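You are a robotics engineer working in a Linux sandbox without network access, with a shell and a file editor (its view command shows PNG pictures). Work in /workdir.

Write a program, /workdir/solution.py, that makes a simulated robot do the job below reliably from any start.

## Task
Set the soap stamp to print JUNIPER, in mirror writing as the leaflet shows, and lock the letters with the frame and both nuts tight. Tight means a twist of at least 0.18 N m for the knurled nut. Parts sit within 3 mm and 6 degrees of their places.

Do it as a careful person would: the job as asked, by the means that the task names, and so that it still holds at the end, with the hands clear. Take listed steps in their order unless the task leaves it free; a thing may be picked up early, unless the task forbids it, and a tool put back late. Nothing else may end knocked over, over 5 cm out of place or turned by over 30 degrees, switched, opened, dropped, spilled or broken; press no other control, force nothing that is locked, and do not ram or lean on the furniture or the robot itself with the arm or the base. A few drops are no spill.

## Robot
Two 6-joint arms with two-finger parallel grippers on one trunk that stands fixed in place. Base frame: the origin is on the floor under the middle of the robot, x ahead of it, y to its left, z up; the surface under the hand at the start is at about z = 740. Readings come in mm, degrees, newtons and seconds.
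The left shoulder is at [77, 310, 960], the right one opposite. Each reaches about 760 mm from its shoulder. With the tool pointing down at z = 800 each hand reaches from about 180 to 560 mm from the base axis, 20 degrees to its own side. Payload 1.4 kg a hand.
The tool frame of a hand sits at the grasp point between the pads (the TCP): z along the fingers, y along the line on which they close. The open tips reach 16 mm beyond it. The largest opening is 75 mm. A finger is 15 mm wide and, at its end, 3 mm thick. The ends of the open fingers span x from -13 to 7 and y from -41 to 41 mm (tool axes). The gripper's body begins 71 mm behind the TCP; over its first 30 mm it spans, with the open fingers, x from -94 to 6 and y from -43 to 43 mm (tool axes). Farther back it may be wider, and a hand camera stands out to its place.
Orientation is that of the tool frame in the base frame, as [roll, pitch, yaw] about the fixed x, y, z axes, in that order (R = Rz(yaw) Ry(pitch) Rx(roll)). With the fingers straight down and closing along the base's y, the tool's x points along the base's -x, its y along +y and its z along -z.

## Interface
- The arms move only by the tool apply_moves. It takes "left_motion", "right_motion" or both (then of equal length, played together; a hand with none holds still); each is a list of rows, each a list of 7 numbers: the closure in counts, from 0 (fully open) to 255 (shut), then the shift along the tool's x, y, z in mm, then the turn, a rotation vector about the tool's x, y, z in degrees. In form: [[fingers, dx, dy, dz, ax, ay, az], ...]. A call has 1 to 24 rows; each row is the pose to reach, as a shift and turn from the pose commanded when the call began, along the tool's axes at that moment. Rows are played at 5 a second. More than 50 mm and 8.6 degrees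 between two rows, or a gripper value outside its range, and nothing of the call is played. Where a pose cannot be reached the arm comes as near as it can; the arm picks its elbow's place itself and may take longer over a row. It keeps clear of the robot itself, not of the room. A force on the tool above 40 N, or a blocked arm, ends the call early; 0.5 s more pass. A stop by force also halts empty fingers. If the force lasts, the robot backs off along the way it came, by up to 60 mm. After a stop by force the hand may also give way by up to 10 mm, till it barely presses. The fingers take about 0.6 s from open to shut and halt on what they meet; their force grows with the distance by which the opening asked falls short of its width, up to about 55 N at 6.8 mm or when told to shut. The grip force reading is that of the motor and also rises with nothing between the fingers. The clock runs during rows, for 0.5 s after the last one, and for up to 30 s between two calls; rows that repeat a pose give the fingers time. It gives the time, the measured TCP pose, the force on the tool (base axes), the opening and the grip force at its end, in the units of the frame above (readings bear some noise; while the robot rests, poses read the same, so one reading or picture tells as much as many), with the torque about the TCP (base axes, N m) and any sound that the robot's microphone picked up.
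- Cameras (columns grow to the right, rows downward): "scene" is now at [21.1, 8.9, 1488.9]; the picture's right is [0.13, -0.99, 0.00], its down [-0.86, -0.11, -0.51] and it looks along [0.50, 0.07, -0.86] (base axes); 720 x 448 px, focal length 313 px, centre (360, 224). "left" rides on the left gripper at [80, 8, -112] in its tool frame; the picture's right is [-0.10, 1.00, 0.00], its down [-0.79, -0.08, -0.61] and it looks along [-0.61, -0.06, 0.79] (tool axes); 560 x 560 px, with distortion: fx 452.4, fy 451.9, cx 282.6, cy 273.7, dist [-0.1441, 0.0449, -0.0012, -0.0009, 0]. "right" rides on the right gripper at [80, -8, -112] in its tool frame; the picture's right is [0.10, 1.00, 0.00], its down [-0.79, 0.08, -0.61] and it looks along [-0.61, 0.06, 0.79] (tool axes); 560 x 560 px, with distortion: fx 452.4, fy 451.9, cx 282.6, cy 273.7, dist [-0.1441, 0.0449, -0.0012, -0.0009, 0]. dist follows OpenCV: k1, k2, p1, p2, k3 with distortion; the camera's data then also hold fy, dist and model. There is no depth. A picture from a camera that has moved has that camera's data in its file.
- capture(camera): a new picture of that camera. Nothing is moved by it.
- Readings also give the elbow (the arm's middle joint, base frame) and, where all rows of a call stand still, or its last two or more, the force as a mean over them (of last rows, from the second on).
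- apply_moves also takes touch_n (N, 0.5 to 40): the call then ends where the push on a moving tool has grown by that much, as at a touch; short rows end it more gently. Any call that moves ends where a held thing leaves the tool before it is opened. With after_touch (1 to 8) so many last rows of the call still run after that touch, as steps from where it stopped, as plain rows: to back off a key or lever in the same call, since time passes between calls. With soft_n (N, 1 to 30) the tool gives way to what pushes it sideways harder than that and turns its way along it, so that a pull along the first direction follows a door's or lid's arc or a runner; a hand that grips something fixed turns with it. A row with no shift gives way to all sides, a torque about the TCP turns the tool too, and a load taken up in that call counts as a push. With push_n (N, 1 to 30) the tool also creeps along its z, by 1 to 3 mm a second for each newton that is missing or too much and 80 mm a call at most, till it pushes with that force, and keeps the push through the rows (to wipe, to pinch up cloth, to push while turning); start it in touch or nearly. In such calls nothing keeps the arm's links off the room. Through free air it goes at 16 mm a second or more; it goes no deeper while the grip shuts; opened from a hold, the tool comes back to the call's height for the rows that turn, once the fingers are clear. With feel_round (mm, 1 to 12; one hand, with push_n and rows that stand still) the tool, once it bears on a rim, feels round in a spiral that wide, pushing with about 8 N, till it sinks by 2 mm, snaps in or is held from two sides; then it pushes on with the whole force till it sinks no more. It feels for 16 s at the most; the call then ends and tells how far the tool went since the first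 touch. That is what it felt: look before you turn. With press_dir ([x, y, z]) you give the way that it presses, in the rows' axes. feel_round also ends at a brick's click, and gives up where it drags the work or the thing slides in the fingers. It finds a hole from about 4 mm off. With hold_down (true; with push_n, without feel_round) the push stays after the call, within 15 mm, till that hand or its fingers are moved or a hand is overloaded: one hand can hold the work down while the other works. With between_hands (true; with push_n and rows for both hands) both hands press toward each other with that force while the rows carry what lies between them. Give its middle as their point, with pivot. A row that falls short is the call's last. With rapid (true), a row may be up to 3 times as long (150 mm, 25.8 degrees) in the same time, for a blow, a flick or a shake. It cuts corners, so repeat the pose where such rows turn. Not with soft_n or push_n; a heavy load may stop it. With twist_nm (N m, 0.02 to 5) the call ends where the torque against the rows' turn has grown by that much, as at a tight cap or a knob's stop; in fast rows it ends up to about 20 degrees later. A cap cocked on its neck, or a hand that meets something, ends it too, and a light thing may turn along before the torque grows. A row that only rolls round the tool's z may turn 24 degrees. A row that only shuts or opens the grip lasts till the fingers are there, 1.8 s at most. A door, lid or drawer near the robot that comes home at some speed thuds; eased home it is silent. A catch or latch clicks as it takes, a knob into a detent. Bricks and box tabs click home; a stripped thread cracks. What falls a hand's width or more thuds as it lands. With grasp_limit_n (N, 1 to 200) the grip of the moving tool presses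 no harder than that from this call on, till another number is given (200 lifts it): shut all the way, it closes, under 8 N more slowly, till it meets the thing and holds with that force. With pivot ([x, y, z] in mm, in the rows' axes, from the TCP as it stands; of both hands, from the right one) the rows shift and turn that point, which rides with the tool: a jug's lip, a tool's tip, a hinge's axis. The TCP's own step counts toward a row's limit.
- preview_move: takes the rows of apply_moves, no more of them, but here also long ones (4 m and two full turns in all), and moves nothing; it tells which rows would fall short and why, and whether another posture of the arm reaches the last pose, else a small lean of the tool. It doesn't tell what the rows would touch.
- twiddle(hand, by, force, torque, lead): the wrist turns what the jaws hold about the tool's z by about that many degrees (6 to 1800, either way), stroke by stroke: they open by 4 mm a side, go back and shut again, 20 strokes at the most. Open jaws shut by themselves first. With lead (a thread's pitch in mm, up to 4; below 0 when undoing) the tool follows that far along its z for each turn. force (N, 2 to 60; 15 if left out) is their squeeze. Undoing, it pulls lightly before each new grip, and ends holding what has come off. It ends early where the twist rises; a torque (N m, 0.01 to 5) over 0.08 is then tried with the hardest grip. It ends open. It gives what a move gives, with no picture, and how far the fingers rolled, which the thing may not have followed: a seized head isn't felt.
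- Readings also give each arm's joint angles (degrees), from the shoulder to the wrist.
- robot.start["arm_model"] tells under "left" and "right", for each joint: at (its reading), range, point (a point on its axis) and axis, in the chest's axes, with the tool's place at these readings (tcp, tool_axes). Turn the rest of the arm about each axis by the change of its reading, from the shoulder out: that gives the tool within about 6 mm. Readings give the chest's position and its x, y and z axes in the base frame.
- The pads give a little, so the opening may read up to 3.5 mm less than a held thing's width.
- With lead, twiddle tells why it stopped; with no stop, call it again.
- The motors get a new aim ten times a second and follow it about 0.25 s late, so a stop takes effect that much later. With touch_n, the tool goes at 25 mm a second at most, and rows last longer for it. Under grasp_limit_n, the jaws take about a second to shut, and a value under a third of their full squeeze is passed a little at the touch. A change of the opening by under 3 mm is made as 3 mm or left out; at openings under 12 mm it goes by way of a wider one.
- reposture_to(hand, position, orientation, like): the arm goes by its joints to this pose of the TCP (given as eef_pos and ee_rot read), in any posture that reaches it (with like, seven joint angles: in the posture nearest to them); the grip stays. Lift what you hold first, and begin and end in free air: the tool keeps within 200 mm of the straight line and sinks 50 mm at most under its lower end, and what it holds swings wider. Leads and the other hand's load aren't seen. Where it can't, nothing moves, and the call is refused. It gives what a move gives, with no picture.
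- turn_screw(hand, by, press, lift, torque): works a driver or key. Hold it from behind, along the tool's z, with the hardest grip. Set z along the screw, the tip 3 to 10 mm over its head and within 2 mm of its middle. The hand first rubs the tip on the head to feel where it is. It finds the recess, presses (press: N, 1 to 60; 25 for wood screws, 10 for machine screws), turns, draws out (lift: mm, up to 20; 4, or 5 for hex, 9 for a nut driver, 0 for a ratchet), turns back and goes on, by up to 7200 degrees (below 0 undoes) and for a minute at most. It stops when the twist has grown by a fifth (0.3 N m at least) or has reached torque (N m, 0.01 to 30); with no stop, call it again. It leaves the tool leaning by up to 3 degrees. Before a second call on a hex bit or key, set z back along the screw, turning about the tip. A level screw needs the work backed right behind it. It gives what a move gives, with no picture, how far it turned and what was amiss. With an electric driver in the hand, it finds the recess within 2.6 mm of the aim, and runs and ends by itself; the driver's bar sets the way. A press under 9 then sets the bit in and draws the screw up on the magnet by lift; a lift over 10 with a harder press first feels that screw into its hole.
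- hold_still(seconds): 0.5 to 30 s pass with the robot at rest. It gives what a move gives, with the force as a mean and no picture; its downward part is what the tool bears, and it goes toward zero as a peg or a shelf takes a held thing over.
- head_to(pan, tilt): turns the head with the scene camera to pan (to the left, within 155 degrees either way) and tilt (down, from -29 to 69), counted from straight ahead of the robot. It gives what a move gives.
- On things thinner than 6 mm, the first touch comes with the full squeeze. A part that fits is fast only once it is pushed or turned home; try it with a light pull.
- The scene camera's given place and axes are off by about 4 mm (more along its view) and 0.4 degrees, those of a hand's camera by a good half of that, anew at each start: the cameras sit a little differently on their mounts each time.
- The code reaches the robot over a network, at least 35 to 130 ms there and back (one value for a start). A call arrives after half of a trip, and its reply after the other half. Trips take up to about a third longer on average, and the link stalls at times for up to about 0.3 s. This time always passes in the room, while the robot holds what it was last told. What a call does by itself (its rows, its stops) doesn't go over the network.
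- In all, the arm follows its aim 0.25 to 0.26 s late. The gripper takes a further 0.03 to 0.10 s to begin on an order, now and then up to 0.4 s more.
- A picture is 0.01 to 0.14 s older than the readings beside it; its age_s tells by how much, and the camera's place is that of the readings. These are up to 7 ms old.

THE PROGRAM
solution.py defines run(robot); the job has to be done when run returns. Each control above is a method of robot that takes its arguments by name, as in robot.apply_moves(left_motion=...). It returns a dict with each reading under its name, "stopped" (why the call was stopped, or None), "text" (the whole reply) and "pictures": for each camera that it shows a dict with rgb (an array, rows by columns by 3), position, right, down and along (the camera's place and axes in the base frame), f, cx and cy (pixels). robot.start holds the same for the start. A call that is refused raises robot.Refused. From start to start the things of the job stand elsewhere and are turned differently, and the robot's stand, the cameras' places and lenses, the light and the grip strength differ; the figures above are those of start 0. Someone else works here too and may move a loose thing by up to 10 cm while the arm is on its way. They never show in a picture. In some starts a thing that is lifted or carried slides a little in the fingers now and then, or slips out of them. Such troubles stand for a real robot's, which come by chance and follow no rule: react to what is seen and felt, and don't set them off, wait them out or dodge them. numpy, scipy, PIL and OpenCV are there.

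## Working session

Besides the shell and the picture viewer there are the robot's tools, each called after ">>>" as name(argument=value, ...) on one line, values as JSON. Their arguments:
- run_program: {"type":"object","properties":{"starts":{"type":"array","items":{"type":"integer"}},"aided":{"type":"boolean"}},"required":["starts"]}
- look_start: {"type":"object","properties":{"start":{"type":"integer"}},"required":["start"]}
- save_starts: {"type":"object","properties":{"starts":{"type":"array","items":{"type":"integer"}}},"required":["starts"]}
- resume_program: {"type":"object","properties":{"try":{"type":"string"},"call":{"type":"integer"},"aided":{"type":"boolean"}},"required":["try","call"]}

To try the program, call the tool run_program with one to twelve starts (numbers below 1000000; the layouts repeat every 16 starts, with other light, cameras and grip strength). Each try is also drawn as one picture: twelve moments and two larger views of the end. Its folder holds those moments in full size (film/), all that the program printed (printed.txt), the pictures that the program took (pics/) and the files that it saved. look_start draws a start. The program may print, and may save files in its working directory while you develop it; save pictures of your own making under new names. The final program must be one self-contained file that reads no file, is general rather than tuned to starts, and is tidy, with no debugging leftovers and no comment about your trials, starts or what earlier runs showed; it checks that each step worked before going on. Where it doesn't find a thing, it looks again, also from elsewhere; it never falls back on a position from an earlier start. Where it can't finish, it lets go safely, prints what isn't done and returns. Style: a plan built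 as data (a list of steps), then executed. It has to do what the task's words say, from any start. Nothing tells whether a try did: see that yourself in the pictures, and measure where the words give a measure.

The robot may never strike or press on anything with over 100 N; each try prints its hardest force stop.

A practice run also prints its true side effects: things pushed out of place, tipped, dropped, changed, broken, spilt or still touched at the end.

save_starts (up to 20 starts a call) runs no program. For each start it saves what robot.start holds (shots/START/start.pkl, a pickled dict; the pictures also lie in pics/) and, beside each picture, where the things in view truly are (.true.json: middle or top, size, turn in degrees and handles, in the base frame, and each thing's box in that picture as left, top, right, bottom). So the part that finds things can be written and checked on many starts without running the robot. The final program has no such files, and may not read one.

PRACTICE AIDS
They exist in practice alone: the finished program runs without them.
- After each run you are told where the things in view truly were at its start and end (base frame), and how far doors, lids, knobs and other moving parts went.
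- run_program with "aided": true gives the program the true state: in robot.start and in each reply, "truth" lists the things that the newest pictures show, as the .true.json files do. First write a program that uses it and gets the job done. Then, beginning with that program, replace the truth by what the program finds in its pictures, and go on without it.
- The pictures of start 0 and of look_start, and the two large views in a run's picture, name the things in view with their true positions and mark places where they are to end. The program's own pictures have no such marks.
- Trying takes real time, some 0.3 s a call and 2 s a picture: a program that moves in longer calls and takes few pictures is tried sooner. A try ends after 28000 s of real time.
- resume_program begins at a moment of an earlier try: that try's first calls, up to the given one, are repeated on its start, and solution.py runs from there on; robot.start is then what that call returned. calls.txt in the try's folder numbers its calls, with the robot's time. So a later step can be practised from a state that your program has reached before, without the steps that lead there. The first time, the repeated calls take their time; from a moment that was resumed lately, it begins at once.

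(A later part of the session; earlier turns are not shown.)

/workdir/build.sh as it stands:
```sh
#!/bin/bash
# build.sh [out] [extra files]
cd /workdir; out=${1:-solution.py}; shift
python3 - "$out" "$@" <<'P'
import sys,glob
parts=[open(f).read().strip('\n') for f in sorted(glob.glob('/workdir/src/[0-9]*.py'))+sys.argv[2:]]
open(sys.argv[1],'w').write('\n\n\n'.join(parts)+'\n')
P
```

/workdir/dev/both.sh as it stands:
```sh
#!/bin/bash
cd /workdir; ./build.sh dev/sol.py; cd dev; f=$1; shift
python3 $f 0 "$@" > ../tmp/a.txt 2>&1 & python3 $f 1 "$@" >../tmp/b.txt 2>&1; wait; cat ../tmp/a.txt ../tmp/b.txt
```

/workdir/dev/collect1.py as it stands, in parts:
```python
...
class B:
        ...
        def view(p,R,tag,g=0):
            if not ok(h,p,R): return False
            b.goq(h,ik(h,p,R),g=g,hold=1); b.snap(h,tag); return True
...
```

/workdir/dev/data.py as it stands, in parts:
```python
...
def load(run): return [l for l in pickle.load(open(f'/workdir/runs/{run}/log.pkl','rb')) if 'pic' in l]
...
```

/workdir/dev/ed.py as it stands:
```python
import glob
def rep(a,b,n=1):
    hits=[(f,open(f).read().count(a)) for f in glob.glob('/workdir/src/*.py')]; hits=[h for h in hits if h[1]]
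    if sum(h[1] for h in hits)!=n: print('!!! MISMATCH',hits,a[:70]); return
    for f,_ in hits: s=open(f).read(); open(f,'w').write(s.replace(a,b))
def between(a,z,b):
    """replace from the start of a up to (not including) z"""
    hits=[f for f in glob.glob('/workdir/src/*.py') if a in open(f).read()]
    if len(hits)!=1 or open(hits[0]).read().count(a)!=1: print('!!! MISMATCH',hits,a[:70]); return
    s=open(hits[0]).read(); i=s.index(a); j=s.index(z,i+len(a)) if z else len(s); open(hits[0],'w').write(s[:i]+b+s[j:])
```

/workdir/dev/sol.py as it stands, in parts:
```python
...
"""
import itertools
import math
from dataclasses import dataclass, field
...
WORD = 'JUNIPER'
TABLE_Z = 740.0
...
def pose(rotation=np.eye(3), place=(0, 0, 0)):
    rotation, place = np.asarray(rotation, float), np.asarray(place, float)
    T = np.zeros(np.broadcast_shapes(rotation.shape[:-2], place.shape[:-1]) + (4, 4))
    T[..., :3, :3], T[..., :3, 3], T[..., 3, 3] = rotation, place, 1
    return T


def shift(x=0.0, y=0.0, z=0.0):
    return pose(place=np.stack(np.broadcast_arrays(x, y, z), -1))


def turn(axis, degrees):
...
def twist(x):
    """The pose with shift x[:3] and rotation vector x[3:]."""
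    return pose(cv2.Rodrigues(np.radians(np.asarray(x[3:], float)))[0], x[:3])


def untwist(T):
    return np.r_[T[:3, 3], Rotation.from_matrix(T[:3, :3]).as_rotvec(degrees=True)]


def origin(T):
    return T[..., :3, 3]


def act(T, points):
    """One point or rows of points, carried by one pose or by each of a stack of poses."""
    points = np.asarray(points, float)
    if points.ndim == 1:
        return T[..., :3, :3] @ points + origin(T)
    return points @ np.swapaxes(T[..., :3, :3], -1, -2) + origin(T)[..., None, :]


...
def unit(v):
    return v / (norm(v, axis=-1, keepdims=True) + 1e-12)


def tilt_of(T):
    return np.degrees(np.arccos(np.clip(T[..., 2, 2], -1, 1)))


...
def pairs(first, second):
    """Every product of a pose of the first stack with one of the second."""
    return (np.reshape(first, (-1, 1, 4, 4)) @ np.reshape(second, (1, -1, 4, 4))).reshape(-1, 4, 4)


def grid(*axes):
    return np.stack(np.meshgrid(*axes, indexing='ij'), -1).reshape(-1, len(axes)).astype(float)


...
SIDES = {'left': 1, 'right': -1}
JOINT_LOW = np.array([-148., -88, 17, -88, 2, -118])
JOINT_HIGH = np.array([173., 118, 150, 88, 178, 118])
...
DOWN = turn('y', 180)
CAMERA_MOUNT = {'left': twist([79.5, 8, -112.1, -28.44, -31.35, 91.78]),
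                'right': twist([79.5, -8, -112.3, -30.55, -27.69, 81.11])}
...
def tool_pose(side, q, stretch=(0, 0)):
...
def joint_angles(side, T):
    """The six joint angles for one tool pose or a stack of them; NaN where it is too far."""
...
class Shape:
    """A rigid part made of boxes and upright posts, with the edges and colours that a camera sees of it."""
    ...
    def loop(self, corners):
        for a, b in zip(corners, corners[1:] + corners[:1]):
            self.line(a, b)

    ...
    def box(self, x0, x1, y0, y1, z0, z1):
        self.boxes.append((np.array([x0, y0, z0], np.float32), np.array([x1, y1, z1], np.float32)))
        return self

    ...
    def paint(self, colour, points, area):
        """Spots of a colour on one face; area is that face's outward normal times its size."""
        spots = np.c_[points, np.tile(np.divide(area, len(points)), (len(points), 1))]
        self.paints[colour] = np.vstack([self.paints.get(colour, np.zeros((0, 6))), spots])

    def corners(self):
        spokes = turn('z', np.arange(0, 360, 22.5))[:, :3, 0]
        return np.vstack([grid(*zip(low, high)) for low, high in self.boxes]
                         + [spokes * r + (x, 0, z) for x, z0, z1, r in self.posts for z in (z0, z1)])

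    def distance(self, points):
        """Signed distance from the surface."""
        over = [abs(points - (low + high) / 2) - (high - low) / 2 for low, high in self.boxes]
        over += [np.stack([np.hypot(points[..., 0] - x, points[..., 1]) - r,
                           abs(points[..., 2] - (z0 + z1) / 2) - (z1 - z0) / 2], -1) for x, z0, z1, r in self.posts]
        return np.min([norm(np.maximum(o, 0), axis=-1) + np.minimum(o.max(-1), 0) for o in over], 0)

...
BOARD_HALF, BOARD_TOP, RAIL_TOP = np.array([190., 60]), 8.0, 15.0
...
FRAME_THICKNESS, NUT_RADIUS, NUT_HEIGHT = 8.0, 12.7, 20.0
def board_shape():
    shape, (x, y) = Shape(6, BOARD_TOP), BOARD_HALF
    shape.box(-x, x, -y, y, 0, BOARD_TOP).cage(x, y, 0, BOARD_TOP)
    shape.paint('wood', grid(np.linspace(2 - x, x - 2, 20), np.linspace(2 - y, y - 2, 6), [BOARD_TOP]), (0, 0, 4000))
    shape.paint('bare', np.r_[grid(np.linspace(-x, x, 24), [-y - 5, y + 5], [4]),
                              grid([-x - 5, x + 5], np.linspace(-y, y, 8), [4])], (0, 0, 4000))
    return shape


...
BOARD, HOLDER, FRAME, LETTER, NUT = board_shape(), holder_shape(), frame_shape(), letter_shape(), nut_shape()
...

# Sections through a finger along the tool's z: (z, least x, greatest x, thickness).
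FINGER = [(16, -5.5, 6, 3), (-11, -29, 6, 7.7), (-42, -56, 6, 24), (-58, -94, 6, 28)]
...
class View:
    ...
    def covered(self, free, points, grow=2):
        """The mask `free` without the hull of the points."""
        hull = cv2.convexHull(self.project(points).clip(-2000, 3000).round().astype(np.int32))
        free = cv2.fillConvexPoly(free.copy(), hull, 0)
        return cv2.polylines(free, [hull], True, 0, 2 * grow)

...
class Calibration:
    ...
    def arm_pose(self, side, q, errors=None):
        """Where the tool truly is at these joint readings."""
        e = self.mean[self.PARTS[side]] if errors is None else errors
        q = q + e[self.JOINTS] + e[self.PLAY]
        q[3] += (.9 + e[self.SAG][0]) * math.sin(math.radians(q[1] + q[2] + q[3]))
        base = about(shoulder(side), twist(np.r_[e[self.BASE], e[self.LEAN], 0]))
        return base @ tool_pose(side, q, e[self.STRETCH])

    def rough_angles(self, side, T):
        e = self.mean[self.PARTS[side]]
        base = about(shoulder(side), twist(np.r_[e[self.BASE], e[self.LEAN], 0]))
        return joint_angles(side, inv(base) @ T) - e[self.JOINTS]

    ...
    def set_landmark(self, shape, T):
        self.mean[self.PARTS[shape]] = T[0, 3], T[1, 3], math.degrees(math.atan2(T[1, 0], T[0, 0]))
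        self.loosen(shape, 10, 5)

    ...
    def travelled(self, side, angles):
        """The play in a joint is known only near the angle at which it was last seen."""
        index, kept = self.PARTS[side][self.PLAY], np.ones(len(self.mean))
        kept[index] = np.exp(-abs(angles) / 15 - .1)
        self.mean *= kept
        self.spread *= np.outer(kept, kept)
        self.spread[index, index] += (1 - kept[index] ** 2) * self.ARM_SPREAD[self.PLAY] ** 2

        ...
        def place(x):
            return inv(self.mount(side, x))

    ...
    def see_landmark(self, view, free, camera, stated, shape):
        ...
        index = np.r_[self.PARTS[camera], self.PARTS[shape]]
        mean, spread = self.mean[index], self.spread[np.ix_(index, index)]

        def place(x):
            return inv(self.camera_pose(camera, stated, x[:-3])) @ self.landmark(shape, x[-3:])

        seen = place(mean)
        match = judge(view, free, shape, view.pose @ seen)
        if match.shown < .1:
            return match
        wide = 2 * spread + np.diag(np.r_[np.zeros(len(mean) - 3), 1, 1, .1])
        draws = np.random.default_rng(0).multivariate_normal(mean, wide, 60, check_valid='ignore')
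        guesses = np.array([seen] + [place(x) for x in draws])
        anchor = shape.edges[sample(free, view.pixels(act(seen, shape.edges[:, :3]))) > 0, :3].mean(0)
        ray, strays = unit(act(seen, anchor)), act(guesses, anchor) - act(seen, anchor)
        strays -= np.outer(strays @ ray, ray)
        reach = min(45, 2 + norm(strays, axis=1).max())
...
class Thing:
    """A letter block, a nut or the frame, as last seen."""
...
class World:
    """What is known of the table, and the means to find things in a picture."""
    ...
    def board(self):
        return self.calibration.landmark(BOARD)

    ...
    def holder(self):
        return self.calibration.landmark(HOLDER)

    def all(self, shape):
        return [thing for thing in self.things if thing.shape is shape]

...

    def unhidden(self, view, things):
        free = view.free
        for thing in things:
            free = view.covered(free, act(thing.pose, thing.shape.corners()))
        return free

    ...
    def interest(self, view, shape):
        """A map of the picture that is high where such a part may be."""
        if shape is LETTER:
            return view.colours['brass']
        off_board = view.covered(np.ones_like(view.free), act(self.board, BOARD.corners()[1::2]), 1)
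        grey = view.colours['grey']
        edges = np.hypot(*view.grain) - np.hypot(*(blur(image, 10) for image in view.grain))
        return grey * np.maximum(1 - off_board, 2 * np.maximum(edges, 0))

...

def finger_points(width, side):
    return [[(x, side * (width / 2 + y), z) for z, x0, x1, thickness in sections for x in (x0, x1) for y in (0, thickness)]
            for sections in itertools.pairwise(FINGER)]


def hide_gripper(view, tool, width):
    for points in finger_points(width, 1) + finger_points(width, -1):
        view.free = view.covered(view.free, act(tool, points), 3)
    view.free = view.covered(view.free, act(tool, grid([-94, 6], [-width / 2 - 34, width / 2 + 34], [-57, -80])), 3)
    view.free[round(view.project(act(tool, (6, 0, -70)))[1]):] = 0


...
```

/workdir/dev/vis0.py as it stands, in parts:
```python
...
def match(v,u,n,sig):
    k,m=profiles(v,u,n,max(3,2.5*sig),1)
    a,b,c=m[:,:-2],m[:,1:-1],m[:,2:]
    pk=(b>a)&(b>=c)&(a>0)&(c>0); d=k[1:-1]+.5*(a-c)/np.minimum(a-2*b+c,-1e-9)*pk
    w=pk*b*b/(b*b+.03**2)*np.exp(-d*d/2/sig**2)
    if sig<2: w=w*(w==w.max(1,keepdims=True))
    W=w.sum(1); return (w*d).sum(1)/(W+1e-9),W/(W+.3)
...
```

```bash
cd /workdir; cat > src/60_motion.py <<'P'
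# ------------------------------------------------------------------------------------------------------ motion

class Setback(Exception):
    """A step went wrong in a way that a fresh look and another attempt may mend."""


USUAL_LAG = np.array([.24, .88, .5, .6, .5, .42])
PARKED = np.array([-35., 5, 100, 70, 90, -20])
FULL_WIDTH = 75.0


class Arm:
    """One arm. Friction and weight keep each joint off its aim, so every aim is set ahead by what they last took."""

    def __init__(self, robot, side, calibration):
        self.robot, self.side, self.calibration = robot, side, calibration
        self.q, self.closure = PARKED, 0.0
        self.lag, self.sag, self.lead = USUAL_LAG, np.zeros(6), np.zeros(6)
        self.read(robot.start)
        self.aim, self.aim_known = self.q, False

    def read(self, reply):
        rotation = Rotation.from_euler('xyz', reply[f'{self.side}_ee_rot'], degrees=True).as_matrix()
        q = joint_angles(self.side, pose(rotation, reply[f'{self.side}_eef_pos']))
        if np.isnan(q).any():
            q = np.delete(reply[f'{self.side}_joint angles'], 2)
        self.calibration.travelled(self.side, q - self.q)
        self.q, self.width, self.reply = q, reply[f'{self.side}_width'], reply
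        self.force, self.moment = np.array(reply[f'{self.side}_wrist_force']), np.array(reply[f'{self.side}_moment'])

    @property
    def tool(self):
        return self.calibration.arm_pose(self.side, self.q)

    def angles(self, T):
        return self.calibration.angles(self.side, T)

    def reposture(self, q):
        """Goes to these joint angles through free air; after that the aim is known exactly."""
        T = tool_pose(self.side, q)
        orientation = Rotation.from_matrix(T[:3, :3]).as_euler('xyz', degrees=True)
        self.read(self.robot.reposture_to(hand=self.side, position=origin(T).tolist(), orientation=orientation.tolist(),
                                          like=np.insert(q, 2, 0).tolist()))
        self.aim, self.aim_known = q, True

    def play(self, aims, **options):
        """Plays joint aims, one a row, with more rows between those that lie too far apart."""
        if np.isnan(aims).any():
            raise Setback('the way is out of reach')
        path = [self.aim]
        for aim in aims:
            step = untwist(inv(tool_pose(self.side, path[-1])) @ tool_pose(self.side, aim))
            count = 1 + int(max(norm(step[:3]) / 42, norm(step[3:]) / 8, abs(aim - path[-1]).max() / 9))
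            path += list(np.linspace(path[-1], aim, count + 1)[1:])
        for first in range(1, len(path), 24):
            part, back = path[first:first + 24], inv(tool_pose(self.side, self.aim))
            rows = [[self.closure] + untwist(back @ tool_pose(self.side, aim)).tolist() for aim in part]
            self.read(self.robot.apply_moves(**{f'{self.side}_motion': rows}, **options))
            trouble = self.reply['stopped'] or next((key for key in self.reply if 'out of reach' in key), None)
            if trouble:
                self.aim, self.aim_known = self.q, False
                raise Setback(f'the {self.side} arm stopped: {trouble}')
            self.aim = part[-1]

    def follow(self, path, free=True, **options):
        """Moves through joint angles, one set a row. A move that ends in free air shows how far the joints lag."""
        aims = []
        for before, q in itertools.pairwise([self.q] + list(path)):
            self.lead = np.where(abs(q - before) > .012, np.sign(q - before), self.lead)
            aims.append(q + self.sag + self.lead * self.lag)
        self.play(aims, **options)
        if free:
            short = np.clip(path[-1] - self.q, -.6, .6)
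            lag = np.clip(self.lag + .35 * short * self.lead, .3 * USUAL_LAG, 2.5 * USUAL_LAG)
            self.lag, self.sag = lag, np.clip(self.sag + short - (lag - self.lag) * self.lead, -1.5, 1.5)

    def line(self, poses, step):
        """Joint angles along straight lines from pose to pose, `step` mm apart."""
        path = []
        for start, end in itertools.pairwise(poses):
            change = untwist(inv(start) @ end)
            count = 1 + int(max(norm(change[:3]) / step, norm(change[3:]) / 6))
            path += [self.angles(start @ twist(change * k / count)) for k in range(1, count + 1)]
        return path

    def glide(self, goal, step=2.5, free=True):
        self.follow(self.line([self.tool, goal], step), free)

    def set_fingers(self, width, **options):
        closure = float(np.clip(255 * (1 - width / FULL_WIDTH), 0, 255))
        if closure != self.closure:
            self.closure = closure
            self.play([self.aim] * 2, **options)
P
cat > src/55_room.py <<'P'
P
rm src/55_room.py
cd dev; python3 - <<'P'
from ed import *
rep("JOINT_LOW = np.array([-148., -88, 17, -88, 2, -118])","JOINT_LOW = np.array([-148., -88, 26, -88, 2, -118])")
rep("""    shape.paint('wood', grid""","""    for rail in (-55, 55):
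        shape.box(rail - 4, rail + 4, 7, 55, 0, RAIL_TOP)
    shape.paint('wood', grid""")
rep("BOARD.corners()[1::2]","BOARD.corners()[1:8:2]")
rep("if match.shown < .1:","if match.shown < .06:")
between("# Sections through a finger",None,'''# Room that is kept free: the robot's plate and pedestals, what stands beside the board, and the leaflet behind it.
ROBOT = Shape(0, 0).box(-200, 168, -470, 470, 700, 878).box(-20, 140, 220, 380, 800, 1060)
ROBOT.box(-20, 140, -380, -220, 800, 1060)
SIDELINES = Shape(0, 0).box(245, 500, -60, 300, 0, 30).box(-500, -280, -80, 350, 0, 46).box(-500, -240, 170, 350, 0, 30)
LEAFLET, LEAFLET_ON_BOARD = Shape(0, 0).box(-230, 230, 0, 200, -20, 340), shift(y=170) @ turn('x', -36)

# Sections through a finger along the tool's z: (z, least x, greatest x, thickness).
FINGER = [(16, -5.5, 6, 3), (-11, -29, 6, 7.7), (-42, -56, 6, 24), (-58, -94, 6, 28)]
FINGER_OUTLINE = [(-24, .45, -4.6), (-5.4, .2, 15.7), (6, .2, 15.7), (6, 3, 15.7), (6, 7.7, -11), (6, 10.8, -18.7)]
PINCH = np.array([-.5, 0, 10.5])


def finger_sections(width, side):
    return [[(x0, side * width / 2, z), (x1, side * width / 2, z), (x1, side * (width / 2 + thickness), z),
             (x0, side * (width / 2 + thickness), z)] for z, x0, x1, thickness in FINGER]


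@functools.cache
def hand_points(*widths):
    """Points on the edges of the fingers at these openings, and of the gripper's body, wrist and camera."""
    shape = Shape(9, 0)
    for x, z, half_x, half_y, height in [(-44, -80, 54, max(widths) / 2 + 35, 24), (-44, -215, 38, 38, 135),
                                         (88, -140, 21, 28, 36)]:
        cage = Shape(9, 0)
        cage.cage(half_x, half_y, z, z + height)
        shape.edges = np.vstack([shape.edges, cage.edges + (x, 0, 0, 0, 0, 0)])
    shape.line((80, 0, -112), (45, 0, -50))
    for width, side in itertools.product(widths, (-1, 1)):
        sections = finger_sections(width, side)
        for shape.spacing, (upper, lower) in zip((9, 6, 2.5), itertools.pairwise(sections[::-1])):
            for a, b in zip(upper, lower):
                shape.line(a, b)
        shape.loop(sections[0])
        shape.edges = np.vstack([shape.edges, np.pad(sections[0], [(0, 0), (0, 3)])])
    return shape.edges[:, :3]
''')
rep("import itertools\n","import functools\nimport itertools\n")
between("def finger_points(width, side)","    view.free = view.covered(view.free, act(tool, grid(",'''def hide_gripper(view, tool, width):
    for side in (-1, 1):
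        for lower, upper in itertools.pairwise(finger_sections(width, side)):
            view.free = view.covered(view.free, act(tool, lower + upper), 3)
''')
rep("""    def corners(self):""","""    @functools.cache
    def corners(self):""")
rep("""    def unhidden(self, view, things):""",'''    def clearance(self, points, ignored=None, enough=12):
        """For each cloud in a stack of point clouds, its distance from everything but the ignored thing."""
        gaps = np.minimum(points[..., 2] - TABLE_Z, enough)
        solids = [(ROBOT, np.eye(4)), (LEAFLET, self.board @ LEAFLET_ON_BOARD), (SIDELINES, self.board),
                  (BOARD, self.board), (HOLDER, self.holder)]
        for shape, T in solids + [(thing.shape, thing.pose) for thing in self.things if thing is not ignored]:
            corners = act(T, shape.corners())
            near = points[..., 2] < corners[:, 2].max() + enough
            near[near] = ((points[near] > corners.min(0) - enough) & (points[near] < corners.max(0) + enough)).all(-1)
            if near.any():
                gaps[near] = np.minimum(gaps[near], shape.distance(act(inv(T), points[near])))
        return gaps.min(-1)

    def unhidden(self, view, things):''')
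P
cd ..; cat > src/70_planning.py <<'P'
# ---------------------------------------------------------------------------------------------------- planning

def strain(q):
    """What a posture costs: nothing in mid range, more near the joints' limits and infinity beyond them."""
    margin = np.minimum(q - JOINT_LOW, JOINT_HIGH - q)
    cost = 4 * (np.maximum(0, 1 - margin / (12, 12, 30, 12, 12, 12)) ** 2).sum(-1)
    return np.where((margin > 3).all(-1), cost, np.inf)


class Grasps:
    """The ways to hold a part: each pinch point and closing direction (rows) at each tilt of the tool (columns).

    A part that is set down askew by up to `slack` degrees about the closing direction falls into place.
    """

    STEP = 7.5

    def __init__(self, shape, families):
        rows = [(point, heading + flip, width, slack) for points, heading, width, slack in families
                for point in points for flip in (0, 180)]
        tilts = turn('y', np.arange(0, 360, self.STEP)) @ DOWN @ shift(*-PINCH)
        self.tools = np.array([shift(*point) @ turn('z', heading) @ tilts for point, heading, _, _ in rows])
        self.widths, self.slack = np.array([row[2:] for row in rows]).T
        pad = grid(np.arange(-28.5, 6, 1.5), [0], np.arange(-9, 16, 1.5))
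        pad = pad[pad[:, 0] > np.interp(pad[:, 2], [FINGER[1][0], FINGER[0][0]], [FINGER[1][1], FINGER[0][1]])]
        self.costs = np.zeros(self.tools.shape[:2])
        for row, (tools, width) in enumerate(zip(self.tools, self.widths)):
            area = (shape.distance(act(tools, pad + (0, width / 2 - .5, 0))) < 0).sum(1) * 1.5 ** 2
            fouls = shape.distance(act(tools, pad + (0, width / 2 + 2.7, 0))).min(1) < 2.6
            self.costs[row] = np.where(fouls | (area < 36), np.inf, (50 / (area + 1)) ** 2)


GRASPS = {LETTER: Grasps(LETTER, [(grid([-6, -3.5, 0, 3.5, 6], [0], [14.5, 17]), 0, 18, 15),
                                  (grid([0], [-4, 0, 4], [12, 16]), 90, 12, 23)]),
          NUT: Grasps(NUT, [(grid([0], [0], [9.5, 12, 15, 18]), 0, 2 * NUT_RADIUS, 15)]),
          FRAME: Grasps(FRAME, [(grid([-20, 0, 20], [0], [6, 8]), 0, 36, 0)])}
FINGER_ROOM, MOVE_COST = 12, 4


@dataclass
class Move:
    """One pick: the tool's pose in the part's frame, and the tool's pose for setting it down if that is needed."""
    side: str
    grasp: np.ndarray
    width: float
    stopover: np.ndarray = None
    rest: np.ndarray = None


def twins(shape, T):
    """The poses that serve as well as T."""
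    return T @ turn('z', np.arange(0, 360, {LETTER: 360, FRAME: 180, NUT: 15}[shape]))


class Planner:
    """Chooses grasps, places to regrasp, points of view and ways through the air."""

    def __init__(self, world):
        self.world, self.calibration = world, world.calibration
        self.chance = np.random.default_rng(0)

    def free_spots(self, thing):
        """The roomiest spot on each third of the board."""
        spots = []
        for third in np.split(np.linspace(-165, 165, 33), 3):
            places = act(self.world.board, grid(third, np.linspace(-36, 36, 7), [BOARD_TOP]))
            gaps = [other.shape.distance(act(inv(other.pose), places + (0, 0, 8))) for other in self.world.things
                    if other is not thing]
            gaps.append(FRAME.distance(act(shift(0, -31, -BOARD_TOP) @ inv(self.world.board), places)) + 5)
            spots.append(places[np.argmax(np.minimum(np.min(gaps, 0), 55) - .03 * norm(places - places.mean(0), axis=1))])
        return np.array(spots)

    def stopovers(self, thing):
        """Groups of like poses in which the part can be set down to take it anew."""
        shape, headings = thing.shape, turn('z', np.arange(0, 360, 30))
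        lying = headings @ turn('y', 90)
        if shape is LETTER:
            groups = list(np.r_[headings, lying, lying @ turn('z', 180)][:36 if tilt_of(thing.pose) > 60 else 12, None])
        else:
            groups = [headings] + [T @ turn('z', [0, 180]) for T in lying]
        return [np.array([shift(*spot - (*act(T, shape.middle)[:2], act(T, shape.corners())[:, 2].min())) @ T
                          for T in group]) for spot in self.free_spots(thing) for group in groups]

    def posture_costs(self, shape, poses):
        """The cost of each grasp (last two axes) with each arm at each pose of the part, obstacles aside."""
        grasps = GRASPS[shape]
        steepness = -np.einsum('nk,rck->nrc', poses[:, 2, :3], grasps.tools[..., :3, 2])
        n, row, column = np.nonzero((steepness > .62) & np.isfinite(grasps.costs))
        tools = poses[n] @ grasps.tools[row, column]
        costs = np.full((len(poses), 2) + grasps.costs.shape, np.inf, np.float32)
        for k, side in enumerate(SIDES):
            costs[n, k, row, column] = (strain(self.calibration.rough_angles(side, tools)) + grasps.costs[row, column]
                                        + 1 - steepness[n, row, column] + 4 * tools[:, 2, 1] ** 2)
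        return costs

    def crowding(self, thing, tools, width):
        """What it costs that the hand comes near other things at these poses."""
        gaps = self.world.clearance(act(tools, hand_points(width, width + FINGER_ROOM)), thing)
        return np.where(gaps > 1.2, 7 / np.maximum(gaps, 1) ** 2, np.inf)

    def grasp_costs(self, thing, poses):
        grasps, costs = GRASPS[thing.shape], self.posture_costs(thing.shape, poses)
        for width in set(grasps.widths):
            n, row, column = np.nonzero(np.isfinite(costs).any(1) & (grasps.widths == width)[:, None])
            costs[n, :, row, column] += self.crowding(thing, poses[n] @ grasps.tools[row, column], width)[:, None]
        return costs

    def first_move(self, thing, goals, whim=0.0):
        """The first move of the cheapest chain of picks that brings the part to one of the goal poses."""
        grasps, starts = GRASPS[thing.shape], twins(thing.shape, thing.pose)
        first, last = self.grasp_costs(thing, starts), self.grasp_costs(thing, goals).min(0)
        first += whim * self.chance.random(first.shape[:2] + (1,) + first.shape[3:])
        if thing.shape is LETTER:
            last[:, grasps.widths < 18] = np.inf

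        def move(onward):
            n, arm, row, column = np.unravel_index(np.argmin(first + onward), first.shape)
            grasp = inv(thing.pose) @ starts[n] @ grasps.tools[row, column]
            return Move(list(SIDES)[arm], grasp, grasps.widths[row]), (arm, row, column)

        direct = (first + last).min()
        if np.isinf(first.min() + last.min()) or (thing.shape is FRAME and np.isinf(direct)):
            raise Setback('no grasp is within reach')
        if thing.shape is FRAME or direct <= first.min() + last.min() + MOVE_COST:
            return move(last)[0]

        groups = self.stopovers(thing)
        poses, bounds = np.concatenate(groups), np.cumsum([0] + [len(group) for group in groups])
        costs = self.posture_costs(thing.shape, poses)
        checked = np.zeros((len(poses), len(grasps.widths)), bool)
        slips = range(-3, 4)
        fines = [np.where(abs(k) * Grasps.STEP <= grasps.slack, (k * Grasps.STEP / grasps.slack) ** 2, np.inf)[:, None]
                 for k in slips]
        while True:
            held = np.minimum.reduceat(costs, bounds[:-1])
            onward, totals = [last], []
            for _ in range(3):
                totals.append(held + (held + onward[-1]).min((1, 2, 3), keepdims=True) + MOVE_COST)
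                best = totals[-1].min(0)
                onward.append(np.min([last] + [np.roll(best, -k, -1) + fine for k, fine in zip(slips, fines)], 0))
            if np.isinf((first + onward[-1]).min()):
                raise Setback('no chain of grasps leads to its place')
            result, (arm, row, column) = move(onward[-1])
            used = []
            while onward.pop()[arm, row, column] < last[arm, row, column]:
                columns = (column + np.array(slips)) % grasps.costs.shape[1]
                options = totals.pop()[:, arm, row, columns] + [fine[row, 0] for fine in fines]
                group, slip = np.unravel_index(options.argmin(), options.shape)
                members = costs[bounds[group]:bounds[group + 1]]
                n = bounds[group] + members[:, arm, row, columns[slip]].argmin()
                if not used:
                    result.stopover, result.rest = poses[n] @ grasps.tools[row, columns[slip]], poses[n]
                used.append((n, row))
                n, arm, row, column = np.unravel_index((members + onward[-1]).argmin(), members.shape)
                used.append((bounds[group] + n, row))
            if all(checked[use] for use in used):
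                return result
            for n, row in used:
                if not checked[n, row]:
                    columns = np.isfinite(costs[n, :, row]).any(0)
                    fine = self.crowding(thing, poses[n] @ grasps.tools[row, columns], grasps.widths[row])
                    costs[n, :, row][:, columns] += fine
                    checked[n, row] = True

    def way(self, arm, goal, load=None):
        """Joint angles of a low but clear way to the goal angles; `load` is a held thing."""
        points = hand_points(round(arm.width))
        if load:
            points = np.vstack([points, act(inv(arm.tool) @ load.pose, load.shape.edges[:, :3])])
        ends = [self.calibration.arm_pose(arm.side, q) for q in (arm.q, goal)]
        for level in (0, 805, 820, 840, 870, 910, 960):
            raised = [shift(z=max(0, level - T[2, 3])) @ T for T in ends]
            a, b = (arm.angles(T) for T in raised)
            if np.isnan([a, b]).any():
                continue
            count = 3 + int(max(norm(origin(raised[0] - raised[1])) / 10, abs(a - b).max() / 2.3))
            swung = np.array([tool_pose(arm.side, q) for q in np.linspace(a, b, count)])
            detour = np.linspace(origin(swung[0]), origin(swung[-1]), count) - origin(swung)
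            for straightened in [(1, 1, 1), (0, 0, 1), (0, 0, 0)]:
                path = joint_angles(arm.side, pose(place=detour * straightened) @ swung)
                if ((path > np.minimum(JOINT_LOW, arm.q) - 1) & (path < np.maximum(JOINT_HIGH, arm.q) + 1)).all():
                    tools = np.array([self.calibration.arm_pose(arm.side, q) for q in path])
                    gaps = self.world.clearance(act(tools, points), load)
                    if gaps.min() > (9 if level < 840 else min(9, gaps[0] - 1, gaps[-1] - 1)):
                        return (arm.line([ends[0], raised[0]], 12) + list(path[::-3][::-1])
                                + arm.line([raised[1], ends[1]], 10))
        raise Setback('there is no clear way')

    def viewpoints(self, side, targets, distance):
        """Reachable tool poses from which the hand camera sees one of the targets above its fingers."""
        attitudes = pairs(pairs(turn('z', np.arange(0, 360, 22.5)), turn('x', [-20, 0, 20])),
                          turn('y', [-25, -10, 5, 20, 35]) @ DOWN)
        spot = origin(CAMERA_MOUNT[side]) + distance * unit(np.array([-.38, 0, 1]))
        tools = pairs(pose(place=targets), attitudes) @ shift(*-spot)
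        q = self.calibration.rough_angles(side, tools)
        keep = strain(q) < 1.5
        keep[keep] = self.world.clearance(act(tools[keep], hand_points(FULL_WIDTH)[::5]), enough=22) > 20
        return tools[keep], q[keep]
P
cat > dev/t_plan.py <<'P'
import os; os.environ['OPENBLAS_NUM_THREADS']='1'
from sol import *
import pickle,time,sys
np.set_printoptions(suppress=True,precision=1,linewidth=170)
L=pickle.load(open('../tmp/lay.pkl','rb'))
def world(k):
    d=L[k]; w=World(); P=lambda t:shift(*t['centre'][:2],740)@turn('z',t['yaw'])
    w.calibration.set_landmark(BOARD,P(d['type board'])); w.calibration.set_landmark(HOLDER,P(d['type holder'])); N={}
    for n,t in d.items():
        sh=LETTER if 'letter' in n else NUT if 'nut' in n else FRAME if 'frame' in n else None
        if sh:
            T=shift(*t['centre'])@turn('z',t['yaw'])@turn('y' if t['tilt']==90 else 'x',t['tilt'])@shift(*-sh.middle)
            T=shift(z=t['foot_top_z'][0]-act(T,sh.corners())[:,2].min())@T
            N[n[7].upper() if sh is LETTER else n[-4:]]=th=Thing(sh,T); w.things.append(th)
    return w,N
if __name__=='__main__':
  for k in range(int(sys.argv[1]),16,2):
    w,N=world(k); p=Planner(w); out=[]; t0=time.time()
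    for i,n in enumerate(list(WORD)+['rame','nut0','nut1']):
        th=N[n]
        if i<7: G=w.holder@shift((3-i)*12+1.5,0,14); goals=G@shift(z=1.5)@turn('x',[-7,7])
        elif i==7: G=w.holder@shift(z=19); goals=twins(FRAME,G@shift(z=4))
        else: G=w.holder@shift(68*(17-2*i),0,27); goals=twins(NUT,G@shift(z=14))
        s=n+':'
        try:
            for _ in range(6):
                m=p.first_move(th,goals); s+=m.side[0]+'%d'%(180-tilt_of(th.pose@m.grasp))
                if m.rest is None: s+='>%d'%(180-tilt_of(G@m.grasp)); break
                th.pose=m.rest; s+='>%d,'%(180-tilt_of(m.stopover))
        except Setback as e: s+='!!!'+str(e)[:8]
        th.pose=G; out.append(s)
    print(k,' '.join(out),round(time.time()-t0))
P
time dev/both.sh t_plan.py
```

```text
0 J:l14>14 U:l22>22 N:!!!no chain I:r30>30 P:l29>0 E:r7>7,l22>22 R:l14>14 rame:l29>29 nut0:l30>30 nut1:l0>0 6
2 J:l14>14 U:r7>7,l22>22 N:l22>22 I:l0>0,l45>44 P:l14>14 E:l22>22 R:l22>22 rame:l7>7 nut0:l22>22 nut1:l0>0 8
4 J:l0>0 U:!!!no grasp N:l0>0 I:l45>37,l0>0 P:l0>0 E:l7>7 R:l0>0 rame:l0>0 nut0:l0>0 nut1:l0>0 9
6 J:l7>7 U:l14>14 N:l0>0 I:l14>14 P:l26>0 E:l0>0 R:l14>14 rame:l0>0 nut0:l7>7 nut1:l0>0 7
8 J:l7>7,l30>45,l0>0 U:r7>7 N:l7>7,r14>14 I:r7>7,r14>14 P:r14>14 E:l22>22 R:l22>22 rame:l0>0 nut0:l7>7 nut1:l22>22 15
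10 J:l7>7 U:l0>0,l0>0 N:l0>0 I:l14>14 P:l7>7,r45>45 E:l14>14 R:r14>14 rame:r0>0 nut0:l0>0 nut1:r14>14 10
12 J:l16>29,l0>0 U:r37>37,l0>0 N:l7>7 I:r0>0,l0>0 P:!!!no grasp E:r7>7,l0>0 R:!!!no chain rame:l0>0 nut0:!!!no grasp nut1:r0>0 9
14 J:l14>14 U:r14>14 N:l22>22 I:r22>22 P:l22>22 E:!!!no grasp R:l22>22 rame:l14>14 nut0:l30>30 nut1:r37>37 5
1 J:r45>45 U:r0>0,l37>37 N:l7>7,l45>44 I:r7>7,l30>30 P:l6>30,l14>14 E:l30>30 R:l45>44 rame:l37>37 nut0:l0>45,r30>30 nut1:l22>22 10
3 J:l0>0 U:l0>0 N:l22>22 I:l0>0 P:l14>14 E:l41>37,l14>14 R:l0>0 rame:l29>29 nut0:l45>29,l45>44 nut1:l7>7 8
5 J:l0>0 U:l0>0 N:r37>37,l0>0 I:l45>37,l0>0 P:l22>22,l0>0 E:l14>14,r45>37,l0>0 R:l14>14 rame:l0>0 nut0:l0>0 nut1:r0>0 16
7 J:l45>37,r22>22 U:r14>7,r7>7 N:l30>30 I:l0>0,r14>14 P:l7>7,l37>45,r14>14 E:l22>22 R:l30>30 rame:r22>22 nut0:r14>14 nut1:r30>30 10
9 J:!!!no grasp U:!!!no grasp N:!!!no grasp I:!!!no grasp P:!!!no grasp E:!!!no grasp R:!!!no grasp rame:!!!no grasp nut0:r45>45 nut1:r37>45,l45>45 3
11 J:l7>7 U:l0>0 N:l7>7,l0>0 I:l22>22 P:l14>14 E:l0>0 R:l0>0 rame:l0>0 nut0:l0>0 nut1:l0>0 7
13 J:l45>37,l14>14 U:!!!no grasp N:!!!no grasp I:r22>22,l0>0 P:l22>22 E:l37>45,l0>0 R:l0>0 rame:l29>29 nut0:l30>30 nut1:l22>22 5
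15 J:l0>0 U:l45>29,l0>0 N:l14>14 I:l0>0 P:l0>0 E:l22>22 R:l0>0,l30>45,l0>0 rame:l0>0 nut0:l37>37,l45>44 nut1:l7>7 13
real	1m12.895s
user	2m19.447s
sys	0m3.134s
```

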